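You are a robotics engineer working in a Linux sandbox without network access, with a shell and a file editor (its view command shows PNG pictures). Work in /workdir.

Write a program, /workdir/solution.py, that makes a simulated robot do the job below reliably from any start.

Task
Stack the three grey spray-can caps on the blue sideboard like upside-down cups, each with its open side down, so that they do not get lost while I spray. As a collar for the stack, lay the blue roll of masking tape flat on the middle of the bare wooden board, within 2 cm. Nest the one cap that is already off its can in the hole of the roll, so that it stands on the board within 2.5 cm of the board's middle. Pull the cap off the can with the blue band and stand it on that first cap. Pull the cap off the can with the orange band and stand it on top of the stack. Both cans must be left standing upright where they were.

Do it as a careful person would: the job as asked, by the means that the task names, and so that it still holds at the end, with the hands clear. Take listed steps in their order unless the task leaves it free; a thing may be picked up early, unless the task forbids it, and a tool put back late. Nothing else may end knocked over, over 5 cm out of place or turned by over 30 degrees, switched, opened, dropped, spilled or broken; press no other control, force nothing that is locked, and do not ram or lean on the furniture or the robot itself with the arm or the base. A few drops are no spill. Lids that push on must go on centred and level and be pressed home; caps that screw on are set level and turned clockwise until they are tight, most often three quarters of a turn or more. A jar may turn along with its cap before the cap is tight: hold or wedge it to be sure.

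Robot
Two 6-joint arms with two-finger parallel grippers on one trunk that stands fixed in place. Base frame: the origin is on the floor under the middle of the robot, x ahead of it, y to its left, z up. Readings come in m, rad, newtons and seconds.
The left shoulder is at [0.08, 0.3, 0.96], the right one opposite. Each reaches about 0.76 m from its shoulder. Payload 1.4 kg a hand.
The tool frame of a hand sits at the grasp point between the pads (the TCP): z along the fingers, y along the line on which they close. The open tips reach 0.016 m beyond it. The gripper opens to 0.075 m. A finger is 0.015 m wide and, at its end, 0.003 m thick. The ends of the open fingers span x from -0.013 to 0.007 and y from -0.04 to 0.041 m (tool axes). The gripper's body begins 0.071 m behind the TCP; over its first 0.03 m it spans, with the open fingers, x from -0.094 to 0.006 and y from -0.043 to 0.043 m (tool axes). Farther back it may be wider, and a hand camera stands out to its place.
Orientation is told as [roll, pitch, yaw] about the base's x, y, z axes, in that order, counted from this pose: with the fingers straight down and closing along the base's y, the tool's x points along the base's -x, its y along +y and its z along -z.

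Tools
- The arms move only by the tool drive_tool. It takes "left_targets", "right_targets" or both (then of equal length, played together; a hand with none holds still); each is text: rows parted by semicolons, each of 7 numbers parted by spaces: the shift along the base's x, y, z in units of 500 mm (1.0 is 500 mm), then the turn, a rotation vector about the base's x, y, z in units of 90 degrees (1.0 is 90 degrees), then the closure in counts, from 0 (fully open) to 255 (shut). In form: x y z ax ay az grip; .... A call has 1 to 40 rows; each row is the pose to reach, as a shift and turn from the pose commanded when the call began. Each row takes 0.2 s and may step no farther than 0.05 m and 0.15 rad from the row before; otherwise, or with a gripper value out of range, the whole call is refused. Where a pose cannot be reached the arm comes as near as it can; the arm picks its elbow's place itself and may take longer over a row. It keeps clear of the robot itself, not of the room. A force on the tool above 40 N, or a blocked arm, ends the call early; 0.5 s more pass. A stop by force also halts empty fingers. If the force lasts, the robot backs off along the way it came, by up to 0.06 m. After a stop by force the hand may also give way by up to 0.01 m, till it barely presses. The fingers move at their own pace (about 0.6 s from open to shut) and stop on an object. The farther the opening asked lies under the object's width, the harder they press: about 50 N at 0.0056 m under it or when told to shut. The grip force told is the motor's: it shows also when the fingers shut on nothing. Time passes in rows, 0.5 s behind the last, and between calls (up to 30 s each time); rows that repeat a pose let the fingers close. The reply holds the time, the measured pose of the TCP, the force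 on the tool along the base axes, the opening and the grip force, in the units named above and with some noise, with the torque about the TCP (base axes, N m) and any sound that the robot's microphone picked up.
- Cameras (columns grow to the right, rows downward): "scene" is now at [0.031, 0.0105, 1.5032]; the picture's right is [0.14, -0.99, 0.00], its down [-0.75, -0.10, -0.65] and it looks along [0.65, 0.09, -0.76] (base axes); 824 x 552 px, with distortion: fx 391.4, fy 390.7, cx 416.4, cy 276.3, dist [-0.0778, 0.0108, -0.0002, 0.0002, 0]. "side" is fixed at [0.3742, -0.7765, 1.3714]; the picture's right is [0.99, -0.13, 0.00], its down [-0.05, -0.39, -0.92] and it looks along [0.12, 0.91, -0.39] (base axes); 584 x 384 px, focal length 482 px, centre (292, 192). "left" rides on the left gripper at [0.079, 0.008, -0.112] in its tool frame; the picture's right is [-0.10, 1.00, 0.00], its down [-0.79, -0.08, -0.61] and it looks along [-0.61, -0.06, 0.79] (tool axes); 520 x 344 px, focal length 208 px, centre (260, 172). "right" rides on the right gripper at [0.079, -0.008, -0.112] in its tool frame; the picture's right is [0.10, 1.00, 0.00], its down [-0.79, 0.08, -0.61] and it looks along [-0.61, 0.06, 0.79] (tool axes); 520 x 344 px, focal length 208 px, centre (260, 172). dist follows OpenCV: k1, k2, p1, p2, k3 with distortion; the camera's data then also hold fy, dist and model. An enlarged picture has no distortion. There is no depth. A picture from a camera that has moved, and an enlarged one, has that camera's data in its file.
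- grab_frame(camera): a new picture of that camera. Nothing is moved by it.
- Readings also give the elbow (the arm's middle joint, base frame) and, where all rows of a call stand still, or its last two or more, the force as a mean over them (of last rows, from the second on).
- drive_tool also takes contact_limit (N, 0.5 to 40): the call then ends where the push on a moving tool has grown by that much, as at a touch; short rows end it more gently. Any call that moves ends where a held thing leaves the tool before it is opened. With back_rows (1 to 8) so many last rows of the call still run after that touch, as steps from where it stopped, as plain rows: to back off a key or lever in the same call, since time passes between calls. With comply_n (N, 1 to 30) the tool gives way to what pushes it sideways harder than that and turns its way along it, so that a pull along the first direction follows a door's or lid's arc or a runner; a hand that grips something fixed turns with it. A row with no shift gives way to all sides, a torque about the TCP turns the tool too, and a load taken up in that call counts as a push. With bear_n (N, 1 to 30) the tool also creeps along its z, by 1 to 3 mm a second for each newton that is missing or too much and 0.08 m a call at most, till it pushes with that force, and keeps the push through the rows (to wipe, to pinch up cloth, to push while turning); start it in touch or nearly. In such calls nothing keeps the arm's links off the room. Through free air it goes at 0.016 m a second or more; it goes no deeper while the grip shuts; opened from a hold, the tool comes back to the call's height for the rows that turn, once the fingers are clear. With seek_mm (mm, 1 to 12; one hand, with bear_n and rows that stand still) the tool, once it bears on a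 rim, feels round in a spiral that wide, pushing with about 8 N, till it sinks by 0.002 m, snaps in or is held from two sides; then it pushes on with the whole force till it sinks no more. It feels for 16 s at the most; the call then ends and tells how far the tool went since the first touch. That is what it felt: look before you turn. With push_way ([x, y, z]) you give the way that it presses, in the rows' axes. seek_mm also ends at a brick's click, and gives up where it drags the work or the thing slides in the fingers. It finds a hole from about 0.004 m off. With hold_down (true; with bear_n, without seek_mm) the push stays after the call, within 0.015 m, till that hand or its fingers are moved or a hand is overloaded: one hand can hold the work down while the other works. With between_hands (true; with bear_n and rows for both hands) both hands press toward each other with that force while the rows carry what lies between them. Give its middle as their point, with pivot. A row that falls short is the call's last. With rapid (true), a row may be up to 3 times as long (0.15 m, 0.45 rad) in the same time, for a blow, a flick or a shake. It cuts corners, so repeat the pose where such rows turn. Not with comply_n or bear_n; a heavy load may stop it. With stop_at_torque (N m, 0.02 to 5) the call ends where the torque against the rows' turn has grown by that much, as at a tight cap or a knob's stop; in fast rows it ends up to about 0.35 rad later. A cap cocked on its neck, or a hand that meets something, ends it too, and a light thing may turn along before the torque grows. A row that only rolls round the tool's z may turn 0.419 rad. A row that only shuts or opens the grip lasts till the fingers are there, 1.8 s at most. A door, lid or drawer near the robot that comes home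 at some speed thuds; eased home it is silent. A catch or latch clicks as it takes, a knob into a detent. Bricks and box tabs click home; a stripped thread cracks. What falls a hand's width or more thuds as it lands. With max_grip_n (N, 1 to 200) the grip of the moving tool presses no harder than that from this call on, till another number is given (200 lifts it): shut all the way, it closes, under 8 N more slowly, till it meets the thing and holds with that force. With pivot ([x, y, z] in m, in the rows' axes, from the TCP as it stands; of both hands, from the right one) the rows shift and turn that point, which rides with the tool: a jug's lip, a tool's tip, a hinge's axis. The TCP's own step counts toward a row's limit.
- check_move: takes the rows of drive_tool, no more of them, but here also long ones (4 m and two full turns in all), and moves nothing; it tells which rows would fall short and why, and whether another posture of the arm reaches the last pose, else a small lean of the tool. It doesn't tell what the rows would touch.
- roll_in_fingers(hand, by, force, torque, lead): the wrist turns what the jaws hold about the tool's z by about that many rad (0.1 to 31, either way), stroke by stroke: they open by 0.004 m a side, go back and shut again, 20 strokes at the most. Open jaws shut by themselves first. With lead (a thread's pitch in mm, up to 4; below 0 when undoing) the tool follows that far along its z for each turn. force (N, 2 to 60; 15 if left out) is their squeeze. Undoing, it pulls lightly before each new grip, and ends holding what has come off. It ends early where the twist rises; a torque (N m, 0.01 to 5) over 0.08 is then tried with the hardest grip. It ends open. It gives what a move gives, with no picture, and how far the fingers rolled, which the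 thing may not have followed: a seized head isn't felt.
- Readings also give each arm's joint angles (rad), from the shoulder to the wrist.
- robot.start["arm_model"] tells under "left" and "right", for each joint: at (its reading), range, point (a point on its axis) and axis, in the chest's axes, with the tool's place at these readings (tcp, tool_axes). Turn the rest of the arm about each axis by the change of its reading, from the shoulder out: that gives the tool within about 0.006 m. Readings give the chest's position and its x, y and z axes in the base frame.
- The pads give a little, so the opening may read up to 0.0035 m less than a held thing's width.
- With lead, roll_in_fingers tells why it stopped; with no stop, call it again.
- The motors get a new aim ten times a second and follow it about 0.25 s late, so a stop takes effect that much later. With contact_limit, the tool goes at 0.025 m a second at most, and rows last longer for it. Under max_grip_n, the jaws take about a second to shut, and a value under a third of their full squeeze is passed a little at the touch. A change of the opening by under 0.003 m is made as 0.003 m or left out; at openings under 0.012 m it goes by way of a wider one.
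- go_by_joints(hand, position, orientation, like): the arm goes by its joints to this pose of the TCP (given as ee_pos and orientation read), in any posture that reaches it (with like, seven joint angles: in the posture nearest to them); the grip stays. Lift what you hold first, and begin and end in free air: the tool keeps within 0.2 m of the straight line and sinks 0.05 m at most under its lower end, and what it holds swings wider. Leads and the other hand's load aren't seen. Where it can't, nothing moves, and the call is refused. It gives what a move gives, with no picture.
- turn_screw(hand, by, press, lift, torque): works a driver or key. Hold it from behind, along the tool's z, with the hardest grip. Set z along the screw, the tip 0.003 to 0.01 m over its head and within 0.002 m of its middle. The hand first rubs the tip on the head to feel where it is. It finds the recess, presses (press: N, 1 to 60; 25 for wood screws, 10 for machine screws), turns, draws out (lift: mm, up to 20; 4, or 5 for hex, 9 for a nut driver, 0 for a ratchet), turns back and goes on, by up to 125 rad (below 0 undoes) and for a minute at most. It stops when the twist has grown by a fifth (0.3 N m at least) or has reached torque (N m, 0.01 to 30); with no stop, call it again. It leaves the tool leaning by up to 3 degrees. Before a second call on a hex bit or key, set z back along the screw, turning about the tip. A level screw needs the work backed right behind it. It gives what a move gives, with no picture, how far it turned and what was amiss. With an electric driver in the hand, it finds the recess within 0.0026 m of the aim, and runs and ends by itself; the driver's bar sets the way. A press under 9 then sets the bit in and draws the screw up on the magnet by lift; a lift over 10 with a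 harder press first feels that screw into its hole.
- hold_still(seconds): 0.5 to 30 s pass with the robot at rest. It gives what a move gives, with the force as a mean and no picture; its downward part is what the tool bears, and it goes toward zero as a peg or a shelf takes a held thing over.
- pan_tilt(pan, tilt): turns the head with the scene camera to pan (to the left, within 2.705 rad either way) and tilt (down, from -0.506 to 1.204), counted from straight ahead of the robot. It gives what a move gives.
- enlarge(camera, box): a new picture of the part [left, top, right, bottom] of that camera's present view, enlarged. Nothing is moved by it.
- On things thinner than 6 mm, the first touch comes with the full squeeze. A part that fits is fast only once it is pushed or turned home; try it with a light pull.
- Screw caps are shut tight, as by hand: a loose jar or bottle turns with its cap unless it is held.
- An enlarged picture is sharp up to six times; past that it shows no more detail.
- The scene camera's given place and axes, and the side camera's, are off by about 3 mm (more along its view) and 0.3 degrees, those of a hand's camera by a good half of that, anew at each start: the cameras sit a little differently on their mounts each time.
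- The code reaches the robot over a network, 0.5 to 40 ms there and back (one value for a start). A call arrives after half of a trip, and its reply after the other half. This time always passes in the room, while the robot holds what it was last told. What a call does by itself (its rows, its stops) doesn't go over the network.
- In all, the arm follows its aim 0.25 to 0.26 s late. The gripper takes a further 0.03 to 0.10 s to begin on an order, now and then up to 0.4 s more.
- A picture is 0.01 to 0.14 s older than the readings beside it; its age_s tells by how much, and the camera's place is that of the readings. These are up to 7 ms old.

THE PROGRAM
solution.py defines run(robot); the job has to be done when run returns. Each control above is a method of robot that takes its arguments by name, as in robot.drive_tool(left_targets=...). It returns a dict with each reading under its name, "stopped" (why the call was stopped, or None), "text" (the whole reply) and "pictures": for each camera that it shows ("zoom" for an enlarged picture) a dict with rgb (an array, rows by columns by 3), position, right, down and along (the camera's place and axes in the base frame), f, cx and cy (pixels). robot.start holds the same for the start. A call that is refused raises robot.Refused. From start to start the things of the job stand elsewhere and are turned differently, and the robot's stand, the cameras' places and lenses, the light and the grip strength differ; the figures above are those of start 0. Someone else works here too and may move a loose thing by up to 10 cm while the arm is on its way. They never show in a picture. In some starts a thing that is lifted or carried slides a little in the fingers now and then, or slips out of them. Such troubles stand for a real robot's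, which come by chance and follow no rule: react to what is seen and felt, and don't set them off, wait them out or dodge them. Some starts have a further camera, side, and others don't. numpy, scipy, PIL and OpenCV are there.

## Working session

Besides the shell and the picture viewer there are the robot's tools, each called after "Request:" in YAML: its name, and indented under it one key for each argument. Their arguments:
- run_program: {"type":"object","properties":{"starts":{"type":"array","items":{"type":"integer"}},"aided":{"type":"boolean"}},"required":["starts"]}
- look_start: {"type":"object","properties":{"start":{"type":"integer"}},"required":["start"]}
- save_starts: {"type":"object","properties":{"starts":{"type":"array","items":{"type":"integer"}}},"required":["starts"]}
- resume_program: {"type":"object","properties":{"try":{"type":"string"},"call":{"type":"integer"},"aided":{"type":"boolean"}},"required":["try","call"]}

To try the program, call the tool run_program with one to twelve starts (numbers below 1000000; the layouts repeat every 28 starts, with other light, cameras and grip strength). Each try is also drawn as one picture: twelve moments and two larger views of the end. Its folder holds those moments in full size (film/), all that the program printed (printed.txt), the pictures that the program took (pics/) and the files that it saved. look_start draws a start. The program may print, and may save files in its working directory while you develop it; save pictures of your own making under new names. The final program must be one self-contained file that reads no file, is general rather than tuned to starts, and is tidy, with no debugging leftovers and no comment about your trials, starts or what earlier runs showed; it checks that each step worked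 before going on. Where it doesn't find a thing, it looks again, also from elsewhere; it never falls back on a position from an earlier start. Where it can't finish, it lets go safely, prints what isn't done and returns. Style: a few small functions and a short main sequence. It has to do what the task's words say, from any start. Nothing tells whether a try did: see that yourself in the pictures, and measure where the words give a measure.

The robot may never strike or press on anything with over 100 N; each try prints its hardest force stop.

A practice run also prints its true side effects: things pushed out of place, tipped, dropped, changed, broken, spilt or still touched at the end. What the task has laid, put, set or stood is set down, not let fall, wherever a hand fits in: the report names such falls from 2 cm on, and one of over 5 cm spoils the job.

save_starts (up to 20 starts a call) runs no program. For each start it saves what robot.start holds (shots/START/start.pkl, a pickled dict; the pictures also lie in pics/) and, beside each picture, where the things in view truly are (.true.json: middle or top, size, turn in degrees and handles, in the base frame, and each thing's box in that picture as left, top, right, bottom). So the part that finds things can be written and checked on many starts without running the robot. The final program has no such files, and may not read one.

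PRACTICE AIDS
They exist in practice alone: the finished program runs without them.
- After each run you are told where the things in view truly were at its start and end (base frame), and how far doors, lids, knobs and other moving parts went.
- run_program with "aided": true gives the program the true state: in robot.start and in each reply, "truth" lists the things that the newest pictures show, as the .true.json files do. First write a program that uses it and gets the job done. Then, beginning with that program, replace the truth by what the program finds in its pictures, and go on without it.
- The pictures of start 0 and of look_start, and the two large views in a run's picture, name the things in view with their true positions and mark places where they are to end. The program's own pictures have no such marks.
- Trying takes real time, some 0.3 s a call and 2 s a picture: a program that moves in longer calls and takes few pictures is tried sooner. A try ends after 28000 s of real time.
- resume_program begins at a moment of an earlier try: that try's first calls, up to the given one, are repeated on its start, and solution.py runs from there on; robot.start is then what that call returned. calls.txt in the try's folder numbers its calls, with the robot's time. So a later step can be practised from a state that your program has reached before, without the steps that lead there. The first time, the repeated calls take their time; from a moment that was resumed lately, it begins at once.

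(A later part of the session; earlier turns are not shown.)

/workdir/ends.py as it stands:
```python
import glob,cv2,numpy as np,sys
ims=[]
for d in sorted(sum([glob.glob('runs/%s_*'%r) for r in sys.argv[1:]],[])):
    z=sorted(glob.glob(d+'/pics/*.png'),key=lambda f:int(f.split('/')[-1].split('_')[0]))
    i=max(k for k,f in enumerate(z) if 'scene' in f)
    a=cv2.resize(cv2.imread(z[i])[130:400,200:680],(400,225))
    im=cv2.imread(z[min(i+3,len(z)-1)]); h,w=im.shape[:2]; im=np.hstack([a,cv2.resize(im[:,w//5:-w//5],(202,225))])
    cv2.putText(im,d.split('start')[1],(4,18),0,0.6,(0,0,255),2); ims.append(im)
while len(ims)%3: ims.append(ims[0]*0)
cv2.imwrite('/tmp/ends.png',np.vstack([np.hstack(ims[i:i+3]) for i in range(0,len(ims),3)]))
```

Request:
run_program:
  starts: [813,815,816,818,819,821,823,824,826,827,829,830]

```text
start 813: the program ran to its end; ended at 1247 s after 860 calls; force stops 0; side effects: none; picture: runs/072_start813/film.png
truly, at the start (base frame, m): masking tape middle [0.478, 0.012, 0.812], turned 6.0 degrees; bare sample board middle [0.647, -0.116, 0.809], turned 74.0 degrees; lid middle [0.46, -0.139, 0.826], turned 90.0 degrees; spray can middle [0.595, 0.091, 0.889], turned -15.0 degrees; lid middle [0.595, 0.091, 0.973], turned -15.0 degrees; spray can middle [0.432, -0.238, 0.889], turned 40.0 degrees; lid middle [0.432, -0.238, 0.973], turned 40.0 degrees; dial middle [0.47, 0.341, 0.848], turned to 0.0 degrees (shut 0.0, open 355.0); kitchen timer middle [0.47, 0.341, 0.817], turned 90.0 degrees; kitchen scale middle [0.66, 0.291, 0.809], turned 90.0 degrees; hand vacuum power button middle [0.556, -0.442, 0.952], slid to -0.0 (shut 0.0, open 0.002); top sideboard drawer middle [0.524, -0.15, 0.63],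 slid to 0.0 (shut 0.0, open 0.308); hand vacuum middle [0.57, -0.521, 0.876], turned 100.0 degrees; kitchen scale tare button middle [0.746, 0.346, 0.819], slid to -0.0 (shut 0.0, open 0.002)
truly, at the end (base frame, m): masking tape middle [0.648, -0.115, 0.83], turned -13.0 degrees; bare sample board middle [0.647, -0.116, 0.809], turned 74.0 degrees; lid middle [0.648, -0.115, 0.844], turned 127.0 degrees; spray can middle [0.589, 0.098, 0.889], turned -62.0 degrees; lid middle [0.647, -0.117, 0.895], turned 152.0 degrees; spray can middle [0.435, -0.237, 0.889], turned 112.0 degrees; lid middle [0.45, -0.22, 0.972], turned 95.0 degrees; hand vacuum power button middle [0.556, -0.442, 0.952], slid to -0.0 (shut 0.0, open 0.002); dial middle [0.47, 0.341, 0.848], turned to 0.0 degrees (shut 0.0, open 355.0); kitchen timer middle [0.47, 0.341, 0.817], turned 90.0 degrees; hand vacuum middle [0.57, -0.521, 0.876], turned 100.0 degrees
truly, parts that move: dial turns from 0 (shut) to 355 (open) degrees: 0 at the start, 0 to 0 on the way, 0 at the end; hand vacuum power button slides from 0 (shut) to 2 (open) mm: -0 at the start, -0 to -0 on the way, -0 at the end; top sideboard drawer slides from 0 (shut) to 308 (open) mm: 0 at the start, 0 to 0 on the way, 0 at the end; kitchen scale tare button slides from 0 (shut) to 2 (open) mm: -0 at the start, -0 to -0 on the way, -0 at the end; left sideboard door turns from 0 (shut) to 108 (open) degrees: 0 at the start, 0 to 0 on the way, 0 at the end
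Setback: the right hand does not see the thing where it was.
Setback: stopped in row 5 (right hand): the held thing left the tool; the commanded pose is now the measured one.
Setback: the can has slid in the fingers.
Setback: the left hand has lost what it held.
Setback: a cap was not found.
Setback: a cap was not found.
Setback: nothing is hidden behind the cans.
Setback: nothing is hidden behind the cans.
Setback: nothing is hidden behind the cans.
Setback: a cap was not found.
Setback: nothing is hidden behind the cans.
Setback: nothing is hidden behind the cans.
Setback: nothing is hidden behind the cans.
Setback: nothing is hidden behind the cans.
Setback: nothing is hidden behind the cans.
Setback: nothing is hidden behind the cans.
Setback: nothing is hidden behind the cans.
Setback: nothing is hidden behind the cans.
The job is not done: a cap was not found, and the stack has 2 of its three caps.

start 815: the program ran to its end; ended at 483 s after 422 calls; force stops 0; side effects: none; picture: runs/072_start815/film.png
truly, at the start (base frame, m): masking tape middle [0.446, 0.001, 0.812], turned -87.0 degrees; bare sample board middle [0.645, 0.033, 0.809], turned 106.0 degrees; lid middle [0.46, -0.126, 0.826], turned 90.0 degrees; spray can middle [0.449, 0.131, 0.889], turned 142.0 degrees; lid middle [0.449, 0.131, 0.973], turned 142.0 degrees; spray can middle [0.511, -0.205, 0.889], turned 91.0 degrees; lid middle [0.511, -0.205, 0.973], turned 91.0 degrees; dial middle [0.47, 0.354, 0.848], turned to 0.0 degrees (shut 0.0, open 355.0); kitchen timer middle [0.47, 0.354, 0.817], turned 90.0 degrees; hand vacuum power button middle [0.556, -0.442, 0.952], slid to -0.0 (shut 0.0, open 0.002); hand vacuum middle [0.57, -0.521, 0.876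], turned 100.0 degrees; kitchen scale middle [0.66, 0.304, 0.809], turned 90.0 degrees; top sideboard drawer middle [0.524, -0.15, 0.63], slid to 0.0 (shut 0.0, open 0.308); kitchen scale tare button middle [0.746, 0.359, 0.819], slid to -0.0 (shut 0.0, open 0.002)
truly, at the end (base frame, m): masking tape middle [0.637, 0.033, 0.83], turned -76.0 degrees; bare sample board middle [0.645, 0.033, 0.809], turned 106.0 degrees; lid middle [0.637, 0.031, 0.844], turned 121.0 degrees; spray can middle [0.449, 0.129, 0.889], turned 142.0 degrees; lid middle [0.637, 0.032, 0.895], turned -4.0 degrees; spray can middle [0.511, -0.204, 0.889], turned 91.0 degrees; lid middle [0.639, 0.034, 0.947], turned -72.0 degrees; hand vacuum power button middle [0.556, -0.442, 0.952], slid to -0.0 (shut 0.0, open 0.002); dial middle [0.47, 0.354, 0.848], turned to 0.0 degrees (shut 0.0, open 355.0); kitchen timer middle [0.47, 0.354, 0.817], turned 90.0 degrees; hand vacuum middle [0.57, -0.521, 0.876], turned 100.0 degrees
truly, parts that move: dial turns from 0 (shut) to 355 (open) degrees: 0 at the start, 0 to 0 on the way, 0 at the end; hand vacuum power button slides from 0 (shut) to 2 (open) mm: -0 at the start, -0 to -0 on the way, -0 at the end; top sideboard drawer slides from 0 (shut) to 308 (open) mm: 0 at the start, 0 to 0 on the way, 0 at the end; kitchen scale tare button slides from 0 (shut) to 2 (open) mm: -0 at the start, -0 to -0 on the way, -0 at the end
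The caps are stacked in the roll and both cans are in their places.

start 816: the program ran to its end; ended at 481 s after 416 calls; force stops 0; side effects: none; picture: runs/072_start816/film.png
truly, at the start (base frame, m): masking tape middle [0.458, 0.023, 0.812], turned 27.0 degrees; bare sample board middle [0.655, 0.04, 0.809], turned 165.0 degrees; lid middle [0.46, -0.104, 0.826], turned 90.0 degrees; spray can middle [0.491, 0.164, 0.889], turned -99.0 degrees; lid middle [0.491, 0.164, 0.973], turned -99.0 degrees; spray can middle [0.577, -0.186, 0.889], turned -125.0 degrees; lid middle [0.577, -0.186, 0.973], turned -125.0 degrees; dial middle [0.47, 0.376, 0.848], turned to 0.0 degrees (shut 0.0, open 355.0); kitchen timer middle [0.47, 0.376, 0.817], turned 90.0 degrees; hand vacuum power button middle [0.556, -0.442, 0.952], slid to -0.0 (shut 0.0, open 0.002); hand vacuum middle [0.57, -0.521, 0.876], turned 100.0 degrees; kitchen scale middle [0.66, 0.326, 0.809], turned 90.0 degrees; top sideboard drawer middle [0.524, -0.15, 0.63], slid to 0.0 (shut 0.0, open 0.308); kitchen scale tare button middle [0.746, 0.381, 0.819], slid to -0.0 (shut 0.0, open 0.002)
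truly, at the end (base frame, m): masking tape middle [0.656, 0.041, 0.83], turned 38.0 degrees; bare sample board middle [0.655, 0.04, 0.809], turned 165.0 degrees; lid middle [0.657, 0.044, 0.844], turned 148.0 degrees; spray can middle [0.492, 0.158, 0.889], turned -100.0 degrees; lid middle [0.656, 0.044, 0.895], turned 103.0 degrees; spray can middle [0.576, -0.189, 0.889], turned -125.0 degrees; lid middle [0.658, 0.044, 0.947], turned 23.0 degrees; hand vacuum power button middle [0.556, -0.442, 0.952], slid to -0.0 (shut 0.0, open 0.002); dial middle [0.47, 0.376, 0.848], turned to 0.0 degrees (shut 0.0, open 355.0); kitchen timer middle [0.47, 0.376, 0.817], turned 90.0 degrees; hand vacuum middle [0.57, -0.521, 0.876], turned 100.0 degrees
truly, parts that move: dial turns from 0 (shut) to 355 (open) degrees: 0 at the start, 0 to 0 on the way, 0 at the end; hand vacuum power button slides from 0 (shut) to 2 (open) mm: -0 at the start, -0 to -0 on the way, -0 at the end; top sideboard drawer slides from 0 (shut) to 308 (open) mm: 0 at the start, 0 to 0 on the way, 0 at the end; kitchen scale tare button slides from 0 (shut) to 2 (open) mm: -0 at the start, -0 to -0 on the way, -0 at the end
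The caps are stacked in the roll and both cans are in their places.

start 818: the program ran to its end; ended at 571 s after 489 calls; force stops 0; side effects: none; picture: runs/072_start818/film.png
truly, at the start (base frame, m): masking tape middle [0.423, 0.005, 0.812], turned 85.0 degrees; bare sample board middle [0.691, 0.03, 0.809], turned -8.0 degrees; lid middle [0.46, -0.102, 0.826], turned 90.0 degrees; spray can middle [0.445, 0.166, 0.889], turned 90.0 degrees; lid middle [0.445, 0.166, 0.973], turned 90.0 degrees; spray can middle [0.495, -0.202, 0.889], turned -88.0 degrees; lid middle [0.495, -0.202, 0.973], turned -88.0 degrees; dial middle [0.47, 0.378, 0.848], turned to 0.0 degrees (shut 0.0, open 355.0); kitchen timer middle [0.47, 0.378, 0.817], turned 90.0 degrees; hand vacuum middle [0.57, -0.521, 0.876], turned 100.0 degrees; kitchen scale middle [0.66, 0.328, 0.809], turned 90.0 degrees; top sideboard drawer middle [0.524, -0.15, 0.63], slid to 0.0 (shut 0.0, open 0.308); kitchen scale tare button middle [0.746, 0.383, 0.819], slid to -0.0 (shut 0.0, open 0.002)
truly, at the end (base frame, m): masking tape middle [0.683, 0.033, 0.83], turned 90.0 degrees; bare sample board middle [0.691, 0.03, 0.809], turned -8.0 degrees; lid middle [0.683, 0.035, 0.844], turned 116.0 degrees; spray can middle [0.441, 0.173, 0.889], turned 23.0 degrees; lid middle [0.683, 0.037, 0.895], turned -51.0 degrees; spray can middle [0.492, -0.198, 0.889], turned -87.0 degrees; lid middle [0.685, 0.037, 0.947], turned 96.0 degrees; hand vacuum power button middle [0.556, -0.442, 0.952], slid to -0.0 (shut 0.0, open 0.002); dial middle [0.47, 0.378, 0.848], turned to 0.0 degrees (shut 0.0, open 355.0); kitchen timer middle [0.47, 0.378, 0.817], turned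 90.0 degrees; hand vacuum middle [0.57, -0.521, 0.876], turned 100.0 degrees
truly, parts that move: dial turns from 0 (shut) to 355 (open) degrees: 0 at the start, 0 to 0 on the way, 0 at the end; top sideboard drawer slides from 0 (shut) to 308 (open) mm: 0 at the start, 0 to 0 on the way, 0 at the end; kitchen scale tare button slides from 0 (shut) to 2 (open) mm: -0 at the start, -0 to -0 on the way, -0 at the end; hand vacuum power button slides from 0 (shut) to 2 (open) mm: -0 at the start, -0 to -0 on the way, -0 at the end
Setback: the right arm did not get there.
The caps are stacked in the roll and both cans are in their places.

start 819: the program ran to its end; ended at 470 s after 410 calls; force stops 0; side effects: none; picture: runs/072_start819/film.png
truly, at the start (base frame, m): masking tape middle [0.392, 0.026, 0.812], turned -177.0 degrees; bare sample board middle [0.619, 0.082, 0.809], turned 80.0 degrees; lid middle [0.41, -0.078, 0.826], turned 90.0 degrees; spray can middle [0.389, 0.293, 0.889], turned -77.0 degrees; lid middle [0.389, 0.293, 0.973], turned -77.0 degrees; spray can middle [0.517, -0.133, 0.889], turned -66.0 degrees; lid middle [0.517, -0.133, 0.973], turned -66.0 degrees; dial middle [0.42, 0.402, 0.848], turned to 0.0 degrees (shut 0.0, open 355.0); kitchen timer middle [0.42, 0.402, 0.817], turned 90.0 degrees; hand vacuum power button middle [0.506, -0.392, 0.952], slid to -0.0 (shut 0.0, open 0.002); hand vacuum middle [0.52, -0.471, 0.876], turned 100.0 degrees; kitchen scale middle [0.61, 0.352, 0.809], turned 90.0 degrees; kitchen scale tare button middle [0.696, 0.407, 0.819], slid to -0.0 (shut 0.0, open 0.002); top sideboard drawer middle [0.474, -0.1, 0.63], slid to 0.0 (shut 0.0, open 0.308)
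truly, at the end (base frame, m): masking tape middle [0.621, 0.081, 0.83], turned -168.0 degrees; bare sample board middle [0.619, 0.082, 0.809], turned 80.0 degrees; lid middle [0.619, 0.081, 0.844], turned 116.0 degrees; spray can middle [0.39, 0.295, 0.889], turned -77.0 degrees; lid middle [0.618, 0.081, 0.895], turned 178.0 degrees; spray can middle [0.515, -0.131, 0.889], turned -67.0 degrees; lid middle [0.618, 0.078, 0.947], turned 105.0 degrees; hand vacuum power button middle [0.506, -0.392, 0.952], slid to -0.0 (shut 0.0, open 0.002); dial middle [0.42, 0.402, 0.848], turned to 0.0 degrees (shut 0.0, open 355.0); kitchen timer middle [0.42, 0.402, 0.817], turned 90.0 degrees; hand vacuum middle [0.52, -0.471, 0.876], turned 100.0 degrees; kitchen scale middle [0.61, 0.352, 0.809], turned 90.0 degrees
truly, parts that move: dial turns from 0 (shut) to 355 (open) degrees: 0 at the start, 0 to 0 on the way, 0 at the end; hand vacuum power button slides from 0 (shut) to 2 (open) mm: -0 at the start, -0 to -0 on the way, -0 at the end; kitchen scale tare button slides from 0 (shut) to 2 (open) mm: -0 at the start, -0 to -0 on the way, -0 at the end; top sideboard drawer slides from 0 (shut) to 308 (open) mm: 0 at the start, 0 to 0 on the way, 0 at the end
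Setback: the left hand does not see the thing where it was.
The caps are stacked in the roll and both cans are in their places.

start 821: the program ran to its end; ended at 494 s after 437 calls; force stops 0; side effects: none; picture: runs/072_start821/film.png
truly, at the start (base frame, m): masking tape middle [0.445, 0.066, 0.812], turned 94.0 degrees; bare sample board middle [0.628, -0.057, 0.809], turned -16.0 degrees; lid middle [0.46, -0.085, 0.826], turned 90.0 degrees; spray can middle [0.533, 0.206, 0.889], turned -160.0 degrees; lid middle [0.533, 0.206, 0.973], turned -160.0 degrees; spray can middle [0.449, -0.229, 0.889], turned 121.0 degrees; lid middle [0.449, -0.229, 0.973], turned 121.0 degrees; dial middle [0.47, 0.395, 0.848], turned to 0.0 degrees (shut 0.0, open 355.0); kitchen timer middle [0.47, 0.395, 0.817], turned 90.0 degrees; kitchen scale middle [0.66, 0.345, 0.809], turned 90.0 degrees; hand vacuum power button middle [0.556, -0.442, 0.952], slid to -0.0 (shut 0.0, open 0.002); hand vacuum middle [0.57, -0.521, 0.876], turned 100.0 degrees; top sideboard drawer middle [0.524, -0.15, 0.63], slid to 0.0 (shut 0.0, open 0.308); kitchen scale tare button middle [0.746, 0.4, 0.819], slid to -0.0 (shut 0.0, open 0.002)
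truly, at the end (base frame, m): masking tape middle [0.631, -0.054, 0.83], turned 108.0 degrees; bare sample board middle [0.628, -0.057, 0.809], turned -16.0 degrees; lid middle [0.631, -0.054, 0.844], turned 84.0 degrees; spray can middle [0.529, 0.202, 0.889], turned -155.0 degrees; lid middle [0.631, -0.054, 0.895], turned 47.0 degrees; spray can middle [0.452, -0.224, 0.889], turned 125.0 degrees; lid middle [0.631, -0.056, 0.947], turned -75.0 degrees; dial middle [0.47, 0.395, 0.848], turned to 0.0 degrees (shut 0.0, open 355.0); hand vacuum power button middle [0.556, -0.442, 0.952], slid to -0.0 (shut 0.0, open 0.002); kitchen timer middle [0.47, 0.395, 0.817], turned 90.0 degrees; hand vacuum middle [0.57, -0.521, 0.876], turned 100.0 degrees
truly, parts that move: dial turns from 0 (shut) to 355 (open) degrees: 0 at the start, 0 to 0 on the way, 0 at the end; hand vacuum power button slides from 0 (shut) to 2 (open) mm: -0 at the start, -0 to -0 on the way, -0 at the end; top sideboard drawer slides from 0 (shut) to 308 (open) mm: 0 at the start, 0 to 0 on the way, 0 at the end; kitchen scale tare button slides from 0 (shut) to 2 (open) mm: -0 at the start, -0 to -0 on the way, -0 at the end
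The caps are stacked in the roll and both cans are in their places.

start 823: the program ran to its end; ended at 496 s after 431 calls; force stops 0; side effects: none; picture: runs/072_start823/film.png
truly, at the start (base frame, m): masking tape middle [0.431, 0.038, 0.812], turned -172.0 degrees; bare sample board middle [0.648, 0.01, 0.809], turned 140.0 degrees; lid middle [0.41, -0.112, 0.826], turned 90.0 degrees; spray can middle [0.41, 0.246, 0.889], turned -69.0 degrees; lid middle [0.41, 0.246, 0.973], turned -69.0 degrees; spray can middle [0.547, -0.209, 0.889], turned 38.0 degrees; lid middle [0.547, -0.209, 0.973], turned 38.0 degrees; dial middle [0.42, 0.368, 0.848], turned to 0.0 degrees (shut 0.0, open 355.0); kitchen timer middle [0.42, 0.368, 0.817], turned 90.0 degrees; kitchen scale middle [0.61, 0.318, 0.809], turned 90.0 degrees; top sideboard drawer middle [0.474, -0.3, 0.63], slid to 0.0 (shut 0.0, open 0.308); hand vacuum power button middle [0.506, -0.592, 0.952], slid to -0.0 (shut 0.0, open 0.002); hand vacuum middle [0.52, -0.671, 0.876], turned 100.0 degrees
truly, at the end (base frame, m): masking tape middle [0.649, 0.011, 0.83], turned -149.0 degrees; bare sample board middle [0.648, 0.01, 0.809], turned 140.0 degrees; lid middle [0.647, 0.012, 0.844], turned 114.0 degrees; spray can middle [0.41, 0.243, 0.889], turned -69.0 degrees; lid middle [0.647, 0.012, 0.895], turned 114.0 degrees; spray can middle [0.547, -0.21, 0.889], turned 37.0 degrees; lid middle [0.648, 0.012, 0.947], turned 154.0 degrees; dial middle [0.42, 0.368, 0.848], turned to 0.0 degrees (shut 0.0, open 355.0); kitchen timer middle [0.42, 0.368, 0.817], turned 90.0 degrees; hand vacuum power button middle [0.506, -0.592, 0.952], slid to -0.0 (shut 0.0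, open 0.002); hand vacuum middle [0.52, -0.671, 0.876], turned 100.0 degrees; kitchen scale middle [0.61, 0.318, 0.809], turned 90.0 degrees
truly, parts that move: dial turns from 0 (shut) to 355 (open) degrees: 0 at the start, 0 to 0 on the way, 0 at the end; top sideboard drawer slides from 0 (shut) to 308 (open) mm: 0 at the start, 0 to 0 on the way, 0 at the end; hand vacuum power button slides from 0 (shut) to 2 (open) mm: -0 at the start, -0 to -0 on the way, -0 at the end; kitchen scale tare button slides from 0 (shut) to 2 (open) mm: -0 at the start, -0 to -0 on the way, -0 at the end; left sideboard door turns from 0 (shut) to 108 (open) degrees: 0 at the start, 0 to 0 on the way, 0 at the end
The caps are stacked in the roll and both cans are in their places.

start 824: the program ran to its end; ended at 548 s after 498 calls; force stops 0; side effects: none; picture: runs/072_start824/film.png
truly, at the start (base frame, m): masking tape middle [0.455, -0.076, 0.812], turned -37.0 degrees; bare sample board middle [0.669, -0.146, 0.809], turned -6.0 degrees; lid middle [0.46, -0.21, 0.826], turned 90.0 degrees; spray can middle [0.623, 0.053, 0.889], turned 110.0 degrees; lid middle [0.623, 0.053, 0.973], turned 110.0 degrees; spray can middle [0.549, -0.312, 0.889], turned 95.0 degrees; lid middle [0.549, -0.312, 0.973], turned 95.0 degrees; dial middle [0.47, 0.27, 0.848], turned to 0.0 degrees (shut 0.0, open 355.0); kitchen timer middle [0.47, 0.27, 0.817], turned 90.0 degrees; kitchen scale middle [0.66, 0.22, 0.809], turned 90.0 degrees; hand vacuum middle [0.57, -0.571, 0.876], turned 100.0 degrees; top sideboard drawer middle [0.524, -0.2, 0.63], slid to 0.0 (shut 0.0, open 0.308); kitchen scale tare button middle [0.746, 0.275, 0.819], slid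 to -0.0 (shut 0.0, open 0.002)
truly, at the end (base frame, m): masking tape middle [0.671, -0.148, 0.83], turned -46.0 degrees; bare sample board middle [0.669, -0.146, 0.809], turned -6.0 degrees; lid middle [0.673, -0.148, 0.844], turned 91.0 degrees; spray can middle [0.623, 0.053, 0.889], turned 111.0 degrees; lid middle [0.673, -0.147, 0.895], turned -28.0 degrees; spray can middle [0.551, -0.31, 0.889], turned 95.0 degrees; lid middle [0.674, -0.144, 0.947], turned -120.0 degrees; hand vacuum power button middle [0.556, -0.492, 0.952], slid to -0.0 (shut 0.0, open 0.002); dial middle [0.47, 0.27, 0.848], turned to 0.0 degrees (shut 0.0, open 355.0); kitchen timer middle [0.47, 0.27, 0.817], turned 90.0 degrees; hand vacuum middle [0.57, -0.571, 0.876], turned 100.0 degrees
truly, parts that move: dial turns from 0 (shut) to 355 (open) degrees: 0 at the start, 0 to 0 on the way, 0 at the end; top sideboard drawer slides from 0 (shut) to 308 (open) mm: 0 at the start, 0 to 0 on the way, 0 at the end; kitchen scale tare button slides from 0 (shut) to 2 (open) mm: -0 at the start, -0 to -0 on the way, -0 at the end; hand vacuum power button slides from 0 (shut) to 2 (open) mm: -0 at the start, -0 to -0 on the way, -0 at the end
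The caps are stacked in the roll and both cans are in their places.

start 826: the program ran to its end; ended at 467 s after 419 calls; force stops 0; side effects: none; picture: runs/072_start826/film.png
truly, at the start (base frame, m): masking tape middle [0.45, 0.189, 0.812], turned -93.0 degrees; bare sample board middle [0.646, 0.048, 0.809], turned -88.0 degrees; lid middle [0.46, 0.046, 0.826], turned 90.0 degrees; spray can middle [0.511, 0.325, 0.889], turned -45.0 degrees; lid middle [0.511, 0.325, 0.973], turned -45.0 degrees; spray can middle [0.498, -0.071, 0.889], turned 170.0 degrees; lid middle [0.498, -0.071, 0.973], turned 170.0 degrees; hand vacuum power button middle [0.556, -0.392, 0.952], slid to -0.0 (shut 0.0, open 0.002); hand vacuum middle [0.57, -0.471, 0.876], turned 100.0 degrees; dial middle [0.47, 0.526, 0.848], turned to 0.0 degrees (shut 0.0, open 355.0); kitchen timer middle [0.47, 0.526, 0.817], turned 90.0 degrees; top sideboard drawer middle [0.524, -0.1, 0.63], slid to 0.0 (shut 0.0, open 0.308); kitchen scale middle [0.66, 0.476, 0.809], turned 90.0 degrees
truly, at the end (base frame, m): masking tape middle [0.647, 0.047, 0.83], turned -109.0 degrees; bare sample board middle [0.646, 0.048, 0.809], turned -88.0 degrees; lid middle [0.651, 0.046, 0.844], turned 98.0 degrees; spray can middle [0.508, 0.327, 0.889], turned -44.0 degrees; lid middle [0.65, 0.041, 0.895], turned -158.0 degrees; spray can middle [0.499, -0.069, 0.889], turned 171.0 degrees; lid middle [0.65, 0.039, 0.947], turned -35.0 degrees; hand vacuum power button middle [0.556, -0.392, 0.952], slid to -0.0 (shut 0.0, open 0.002); dial middle [0.47, 0.526, 0.848], turned to 0.0 degrees (shut 0.0, open 355.0); kitchen timer middle [0.47, 0.526, 0.817], turned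 90.0 degrees; hand vacuum middle [0.57, -0.471, 0.876], turned 100.0 degrees; kitchen scale middle [0.66, 0.476, 0.809], turned 90.0 degrees
truly, parts that move: hand vacuum power button slides from 0 (shut) to 2 (open) mm: -0 at the start, -0 to -0 on the way, -0 at the end; dial turns from 0 (shut) to 355 (open) degrees: 0 at the start, 0 to 0 on the way, 0 at the end; top sideboard drawer slides from 0 (shut) to 308 (open) mm: 0 at the start, 0 to 0 on the way, 0 at the end; kitchen scale tare button slides from 0 (shut) to 2 (open) mm: -0 at the start, -0 to -0 on the way, -0 at the end
The caps are stacked in the roll and both cans are in their places.

start 827: the program ran to its end; ended at 519 s after 450 calls; force stops 0; side effects: none; picture: runs/072_start827/film.png
truly, at the start (base frame, m): masking tape middle [0.48, 0.057, 0.812], turned 62.0 degrees; bare sample board middle [0.687, 0.102, 0.809], turned -92.0 degrees; lid middle [0.46, -0.065, 0.826], turned 90.0 degrees; spray can middle [0.481, 0.187, 0.889], turned 16.0 degrees; lid middle [0.481, 0.187, 0.973], turned 16.0 degrees; spray can middle [0.607, -0.122, 0.889], turned 89.0 degrees; lid middle [0.607, -0.122, 0.973], turned 89.0 degrees; dial middle [0.47, 0.415, 0.848], turned to 0.0 degrees (shut 0.0, open 355.0); kitchen timer middle [0.47, 0.415, 0.817], turned 90.0 degrees; hand vacuum power button middle [0.556, -0.442, 0.952], slid to -0.0 (shut 0.0, open 0.002); hand vacuum middle [0.57, -0.521, 0.876], turned 100.0 degrees; kitchen scale middle [0.66, 0.365, 0.809], turned 90.0 degrees; top sideboard drawer middle [0.524, -0.15, 0.63], slid to 0.0 (shut 0.0, open 0.308); kitchen scale tare button middle [0.746, 0.42, 0.819], slid to -0.0 (shut 0.0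, open 0.002)
truly, at the end (base frame, m): masking tape middle [0.679, 0.103, 0.83], turned 93.0 degrees; bare sample board middle [0.687, 0.102, 0.809], turned -93.0 degrees; lid middle [0.678, 0.104, 0.844], turned 140.0 degrees; spray can middle [0.484, 0.184, 0.889], turned 16.0 degrees; lid middle [0.676, 0.105, 0.895], turned -104.0 degrees; spray can middle [0.605, -0.121, 0.889], turned 86.0 degrees; lid middle [0.678, 0.107, 0.947], turned -127.0 degrees; dial middle [0.47, 0.415, 0.848], turned to 0.0 degrees (shut 0.0, open 355.0); hand vacuum power button middle [0.556, -0.442, 0.952], slid to -0.0 (shut 0.0, open 0.002); kitchen timer middle [0.47, 0.415, 0.817], turned 90.0 degrees; hand vacuum middle [0.57, -0.521, 0.876], turned 100.0 degrees; kitchen scale middle [0.66, 0.365, 0.809], turned 90.0 degrees
truly, parts that move: dial turns from 0 (shut) to 355 (open) degrees: 0 at the start, 0 to 0 on the way, 0 at the end; hand vacuum power button slides from 0 (shut) to 2 (open) mm: -0 at the start, -0 to -0 on the way, -0 at the end; top sideboard drawer slides from 0 (shut) to 308 (open) mm: 0 at the start, 0 to 0 on the way, 0 at the end; kitchen scale tare button slides from 0 (shut) to 2 (open) mm: -0 at the start, -0 to -0 on the way, -0 at the end
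The caps are stacked in the roll and both cans are in their places.

start 829: the program ran to its end; ended at 487 s after 423 calls; force stops 0; side effects: none; picture: runs/072_start829/film.png
truly, at the start (base frame, m): masking tape middle [0.438, -0.008, 0.812], turned 9.0 degrees; bare sample board middle [0.653, 0.007, 0.809], turned 170.0 degrees; lid middle [0.46, -0.124, 0.826], turned 90.0 degrees; spray can middle [0.445, 0.172, 0.889], turned -154.0 degrees; lid middle [0.445, 0.172, 0.973], turned -154.0 degrees; spray can middle [0.519, -0.261, 0.889], turned -162.0 degrees; lid middle [0.519, -0.261, 0.973], turned -162.0 degrees; dial middle [0.47, 0.356, 0.848], turned to 0.0 degrees (shut 0.0, open 355.0); kitchen timer middle [0.47, 0.356, 0.817], turned 90.0 degrees; kitchen scale middle [0.66, 0.306, 0.809], turned 90.0 degrees; hand vacuum power button middle [0.556, -0.442, 0.952], slid to -0.0 (shut 0.0, open 0.002); hand vacuum middle [0.57, -0.521, 0.876], turned 100.0 degrees; kitchen scale tare button middle [0.746, 0.361, 0.819], slid to -0.0 (shut 0.0, open 0.002); top sideboard drawer middle [0.524, -0.15, 0.63], slid to 0.0 (shut 0.0, open 0.308)
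truly, at the end (base frame, m): masking tape middle [0.651, 0.009, 0.83], turned 16.0 degrees; bare sample board middle [0.653, 0.007, 0.809], turned 170.0 degrees; lid middle [0.651, 0.01, 0.844], turned 124.0 degrees; spray can middle [0.445, 0.169, 0.889], turned -154.0 degrees; lid middle [0.649, 0.011, 0.895], turned 48.0 degrees; spray can middle [0.522, -0.255, 0.889], turned -161.0 degrees; lid middle [0.649, 0.01, 0.947], turned 16.0 degrees; hand vacuum power button middle [0.556, -0.442, 0.952], slid to -0.0 (shut 0.0, open 0.002); dial middle [0.47, 0.356, 0.848], turned to 0.0 degrees (shut 0.0, open 355.0); kitchen timer middle [0.47, 0.356, 0.817], turned 90.0 degrees; hand vacuum middle [0.57, -0.521, 0.876], turned 100.0 degrees
truly, parts that move: dial turns from 0 (shut) to 355 (open) degrees: 0 at the start, 0 to 0 on the way, 0 at the end; hand vacuum power button slides from 0 (shut) to 2 (open) mm: -0 at the start, -0 to -0 on the way, -0 at the end; kitchen scale tare button slides from 0 (shut) to 2 (open) mm: -0 at the start, -0 to -0 on the way, -0 at the end; top sideboard drawer slides from 0 (shut) to 308 (open) mm: 0 at the start, 0 to 0 on the way, 0 at the end
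The caps are stacked in the roll and both cans are in their places.

start 830: the program ran to its end; ended at 467 s after 397 calls; force stops 0; side effects: none; picture: runs/072_start830/film.png
truly, at the start (base frame, m): masking tape middle [0.47, 0.069, 0.812], turned 90.0 degrees; bare sample board middle [0.654, 0.066, 0.809], turned 15.0 degrees; lid middle [0.46, -0.061, 0.826], turned 90.0 degrees; spray can middle [0.474, 0.186, 0.889], turned 122.0 degrees; lid middle [0.474, 0.186, 0.973], turned 122.0 degrees; spray can middle [0.415, -0.207, 0.889], turned -85.0 degrees; lid middle [0.415, -0.207, 0.973], turned -85.0 degrees; dial middle [0.47, 0.419, 0.848], turned to 0.0 degrees (shut 0.0, open 355.0); kitchen timer middle [0.47, 0.419, 0.817], turned 90.0 degrees; hand vacuum middle [0.57, -0.421, 0.876], turned 100.0 degrees; hand vacuum power button middle [0.556, -0.342, 0.952], slid to -0.0 (shut 0.0, open 0.002); kitchen scale middle [0.66, 0.369, 0.809], turned 90.0 degrees
truly, at the end (base frame, m): masking tape middle [0.655, 0.066, 0.83], turned 106.0 degrees; bare sample board middle [0.654, 0.066, 0.809], turned 15.0 degrees; lid middle [0.653, 0.066, 0.844], turned 124.0 degrees; spray can middle [0.469, 0.178, 0.889], turned 122.0 degrees; lid middle [0.651, 0.066, 0.895], turned -31.0 degrees; spray can middle [0.413, -0.211, 0.889], turned -85.0 degrees; lid middle [0.653, 0.067, 0.947], turned 18.0 degrees; dial middle [0.47, 0.419, 0.848], turned to 0.0 degrees (shut 0.0, open 355.0); hand vacuum power button middle [0.556, -0.342, 0.952], slid to -0.0 (shut 0.0, open 0.002); kitchen timer middle [0.47, 0.419, 0.817], turned 90.0 degrees; hand vacuum middle [0.57, -0.421, 0.876], turned 100.0 degrees
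truly, parts that move: dial turns from 0 (shut) to 355 (open) degrees: 0 at the start, 0 to 0 on the way, 0 at the end; hand vacuum power button slides from 0 (shut) to 2 (open) mm: -0 at the start, -0 to -0 on the way, -0 at the end; top sideboard drawer slides from 0 (shut) to 308 (open) mm: 0 at the start, 0 to 0 on the way, 0 at the end; kitchen scale tare button slides from 0 (shut) to 2 (open) mm: -0 at the start, -0 to -0 on the way, -0 at the end; middle sideboard drawer slides from 0 (shut) to 308 (open) mm: 0 at the start, 0 to 0 on the way, 0 at the end
The caps are stacked in the roll and both cans are in their places.
```

```bash
cd /workdir && python3 ends.py 072; ls runs/072_start813/film; ls runs/072_start813/pics | wc -l; awk '{print $1,$2,$4}' runs/072_start813/calls.txt | grep -v drive_tool | tr '\n' ';' | cut -c1-7000
```

```text
00_0s.png
01_54s.png
02_124s.png
03_185s.png
04_277s.png
05_410s.png
06_601s.png
07_717s.png
08_818s.png
09_962s.png
10_1134s.png
11_1247s.png
656
2 3.6 grab_frame;3 3.8 grab_frame;4 5.0 pan_tilt;5 5.0 grab_frame;6 5.5 enlarge;7 6.7 pan_tilt;8 6.7 grab_frame;9 7.6 enlarge;10 7.8 enlarge;11 8.0 enlarge;12 8.6 enlarge;13 8.9 enlarge;14 9.5 enlarge;16 15.8 grab_frame;18 19.6 grab_frame;20 24.5 grab_frame;22 28.8 grab_frame;25 43.4 grab_frame;27 48.2 grab_frame;29 53.9 grab_frame;31 57.9 grab_frame;33 65.1 pan_tilt;34 65.2 grab_frame;35 65.9 enlarge;36 66.3 enlarge;37 66.5 enlarge;38 67.0 enlarge;39 67.3 enlarge;40 67.7 enlarge;41 68.9 pan_tilt;42 68.9 grab_frame;43 70.0 enlarge;44 70.5 enlarge;45 70.8 enlarge;46 71.5 enlarge;47 71.9 enlarge;48 72.3 enlarge;50 80.5 grab_frame;52 88.9 pan_tilt;53 88.9 grab_frame;54 89.7 enlarge;55 90.1 enlarge;56 90.3 enlarge;57 91.0 enlarge;58 91.5 enlarge;59 92.0 enlarge;61 101.0 grab_frame;64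 103.0 grab_frame;67 105.0 grab_frame;69 106.8 grab_frame;72 109.5 grab_frame;77 125.1 pan_tilt;78 125.2 grab_frame;79 126.0 enlarge;80 126.4 enlarge;81 126.6 enlarge;82 127.2 enlarge;83 127.5 enlarge;84 127.9 enlarge;86 136.3 grab_frame;93 141.3 grab_frame;96 143.1 grab_frame;98 145.0 grab_frame;101 147.4 grab_frame;103 152.5 grab_frame;104 152.7 grab_frame;107 154.8 grab_frame;108 155.0 grab_frame;121 174.8 pan_tilt;122 174.8 grab_frame;123 175.6 enlarge;124 175.9 enlarge;125 176.1 enlarge;126 176.8 enlarge;127 177.2 enlarge;128 177.7 enlarge;130 183.8 grab_frame;134 186.8 grab_frame;144 193.5 grab_frame;147 195.6 grab_frame;149 197.4 grab_frame;152 199.3 grab_frame;154 202.9 grab_frame;155 203.0 grab_frame;158 205.8 grab_frame;159 205.9 grab_frame;162 207.4 grab_frame;163 207.5 grab_frame;171 212.6 grab_frame;172 212.7 grab_frame;188 232.2 pan_tilt;189 232.3 grab_frame;190 233.6 enlarge;191 233.9 enlarge;192 234.1 enlarge;193 234.7 enlarge;194 235.0 enlarge;196 249.2 grab_frame;204 255.2 grab_frame;214 261.9 grab_frame;240 299.5 pan_tilt;241 299.5 grab_frame;242 300.3 enlarge;243 300.6 enlarge;244 300.7 enlarge;245 301.2 enlarge;246 301.6 enlarge;248 312.3 grab_frame;253 316.1 grab_frame;257 318.3 grab_frame;294 359.1 grab_frame;297 361.3 grab_frame;301 364.3 grab_frame;307 368.1 grab_frame;313 371.9 grab_frame;325 384.4 grab_frame;355 426.6 grab_frame;356 426.6 grab_frame;360 430.1 grab_frame;361 430.2 grab_frame;367 433.9 grab_frame;368 434.0 grab_frame;381 443.2 grab_frame;382 443.3 grab_frame;386 445.6 grab_frame;387 445.8 grab_frame;397 461.0 pan_tilt;398 461.0 grab_frame;399 461.9 enlarge;400 462.2 enlarge;401 462.3 enlarge;402 462.9 enlarge;403 463.2 enlarge;405 473.4 grab_frame;409 476.6 grab_frame;413 478.8 grab_frame;441 512.9 grab_frame;445 516.1 grab_frame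;455 523.1 grab_frame;463 528.5 grab_frame;487 570.4 pan_tilt;488 570.4 grab_frame;489 571.2 enlarge;490 571.5 enlarge;491 571.6 enlarge;492 572.0 enlarge;493 572.5 enlarge;494 572.9 enlarge;495 576.3 enlarge;496 580.6 enlarge;497 584.0 enlarge;499 594.4 grab_frame;507 600.0 grab_frame;512 603.2 grab_frame;524 611.5 grab_frame;561 656.5 pan_tilt;562 656.5 grab_frame;563 657.8 enlarge;564 658.0 enlarge;565 658.2 enlarge;566 658.8 enlarge;567 659.4 enlarge;568 659.7 enlarge;569 665.0 enlarge;570 668.8 enlarge;571 673.2 enlarge;572 679.0 pan_tilt;573 679.0 grab_frame;574 679.9 enlarge;575 680.2 enlarge;576 680.4 enlarge;577 681.1 enlarge;578 681.7 enlarge;579 682.1 enlarge;580 686.5 enlarge;581 690.8 enlarge;582 694.2 enlarge;584 703.2 grab_frame;587 712.4 grab_frame;590 722.9 grab_frame;596 727.5 grab_frame;599 729.1 grab_frame;631 769.4 pan_tilt;632 769.5 grab_frame;633 770.3 enlarge;634 770.6 enlarge;635 770.8 enlarge;636 771.2 enlarge;637 771.7 enlarge;638 772.0 enlarge;639 775.9 enlarge;640 779.9 enlarge;641 783.5 enlarge;642 789.2 pan_tilt;643 789.2 grab_frame;644 790.2 enlarge;645 790.5 enlarge;646 790.6 enlarge;647 791.1 enlarge;648 791.5 enlarge;649 791.9 enlarge;650 795.6 enlarge;651 799.7 enlarge;652 803.5 enlarge;654 812.0 grab_frame;656 817.7 pan_tilt;657 817.7 grab_frame;658 818.4 enlarge;659 818.6 enlarge;660 818.8 enlarge;661 819.3 enlarge;662 819.8 enlarge;663 820.2 enlarge;664 823.7 enlarge;665 827.8 enlarge;666 831.4 enlarge;668 839.8 grab_frame;670 845.3 pan_tilt;671 845.3 grab_frame;672 846.0 enlarge;673 846.3 enlarge;674 846.6 enlarge;675 847.2 enlarge;676 847.9 enlarge;677 848.5 enlarge;678 853.8 enlarge;679 858.2 enlarge;680 865.0 enlarge;682 877.4 grab_frame;684 883.6 pan_tilt;685 883.6 grab_frame;686 884.9 enlarge;687 885.2 enlarge;688 885.5 enlarge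;689 886.2 enlarge;690 886.9 enlarge;691 887.6 enlarge;692 894.5 enlarge;693 900.7 enlarge;694 904.5 enlarge;696 915.5 grab_frame;699 917.9 grab_frame;702 919.4 grab_frame;705 921.0 grab_frame;738 962.1 pan_tilt;739 962.1 grab_frame;740 963.4 enlarge;741 963.7 enlarge;742 964.0 enlarge;743 964.7 enlarge;744 965.5 enlarge;745 966.1 enlarge;746 972.2 enlarge;747 980.0 enlarge;748 985.8 enlarge;749 993.6 pan_tilt;750 993.7 grab_frame;751 995.0 enlarge;752 995.4 enlarge;753 995.6 enlarge;754 996.4 enlarge;755 997.1 enlarge;756 997.8 enlarge;757 1003.8 enlarge;758 1009.6 enlarge;759 1016.6 enlarge;761 1028.7 grab_frame;763 1034.7 pan_tilt;764 1034.8 grab_frame;765 1036.0 enlarge;766 1036.4 enlarge;767 1036.6 enlarge;768 1037.4 enlarge;769 1037.9 enlarge;770 1038.4 enlarge;771 1042.4 enlarge;772 1048.3 enlarge;773 1052.5 enlarge;775 1061.2 grab_frame;777 1067.2 pan_tilt;778 1067.2 grab_frame;779 1068.4 enlarge;780 1068.8 enlarge;781 1069.0 enlarge;782 1069.7 enlarge;783 1070.5 enlarge;784 1071.1 enlarge;785 1075.6 enlarge;786 1079.6 enlarge;787 1084.0 enlarge;789 1093.4 grab_frame;791 1098.9 pan_tilt;792 1099.0 grab_frame;793 1100.2 enlarge;794 1100.7 enlarge;795 1100.9 enlarge;796 1101.5 enlarge;797 1101.9 enlarge;798 1102.4 enlarge;799 1107.8 enlarge;800 1113.0 enlarge;801 1118.5 enlarge;803 1127.9 grab_frame;805 1134.0 pan_tilt;806 1134.0 grab_frame;807 1134.8 enlarge;808 1135.1 enlarge;809 1135.3 enlarge;810 1135.7 enlarge;811 1136.1 enlarge;812 1136.5 enlarge;813 1140.1 enlarge;814 1144.0 enlarge;815 1147.3 enlarge;817 1155.3 grab_frame;819 1160.7 pan_tilt;820 1160.7 grab_frame;821 1161.5 enlarge;822 1161.8 enlarge;823 1162.0 enlarge;824 1162.5 enlarge;825 1163.0 enlarge;826 1163.6 enlarge;827 1168.8 enlarge;828 1173.1 enlarge;829 1177.4 enlarge;831 1186.0 grab_frame;833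 1191.7 pan_tilt;834 1191.7 grab_frame;835 1192.5 enlarge;836 1192.8 enlarge;837 1193.0 enlarge;838 1193.6 enlarge;839 1194.1 enlarge;840 1194.5 enlarge;841 1198.5 enlarge;842 1202.0 enlarge;843 1206.1 enlarge;845 1214.5 grab_frame;847 1220.1 pan_tilt;848 1220.1 grab_frame;849 1220.8 enlarge;850 1221.2 enlarge;851 1221.3 enlarge;852 1221.8 enlarge;853 1222.3 enlarge;854 1222.6 enlarge;855 1226.2 enlarge;856 1230.3 enlarge;857 1233.8 enlarge;859 1242.6 grab_frame;
```

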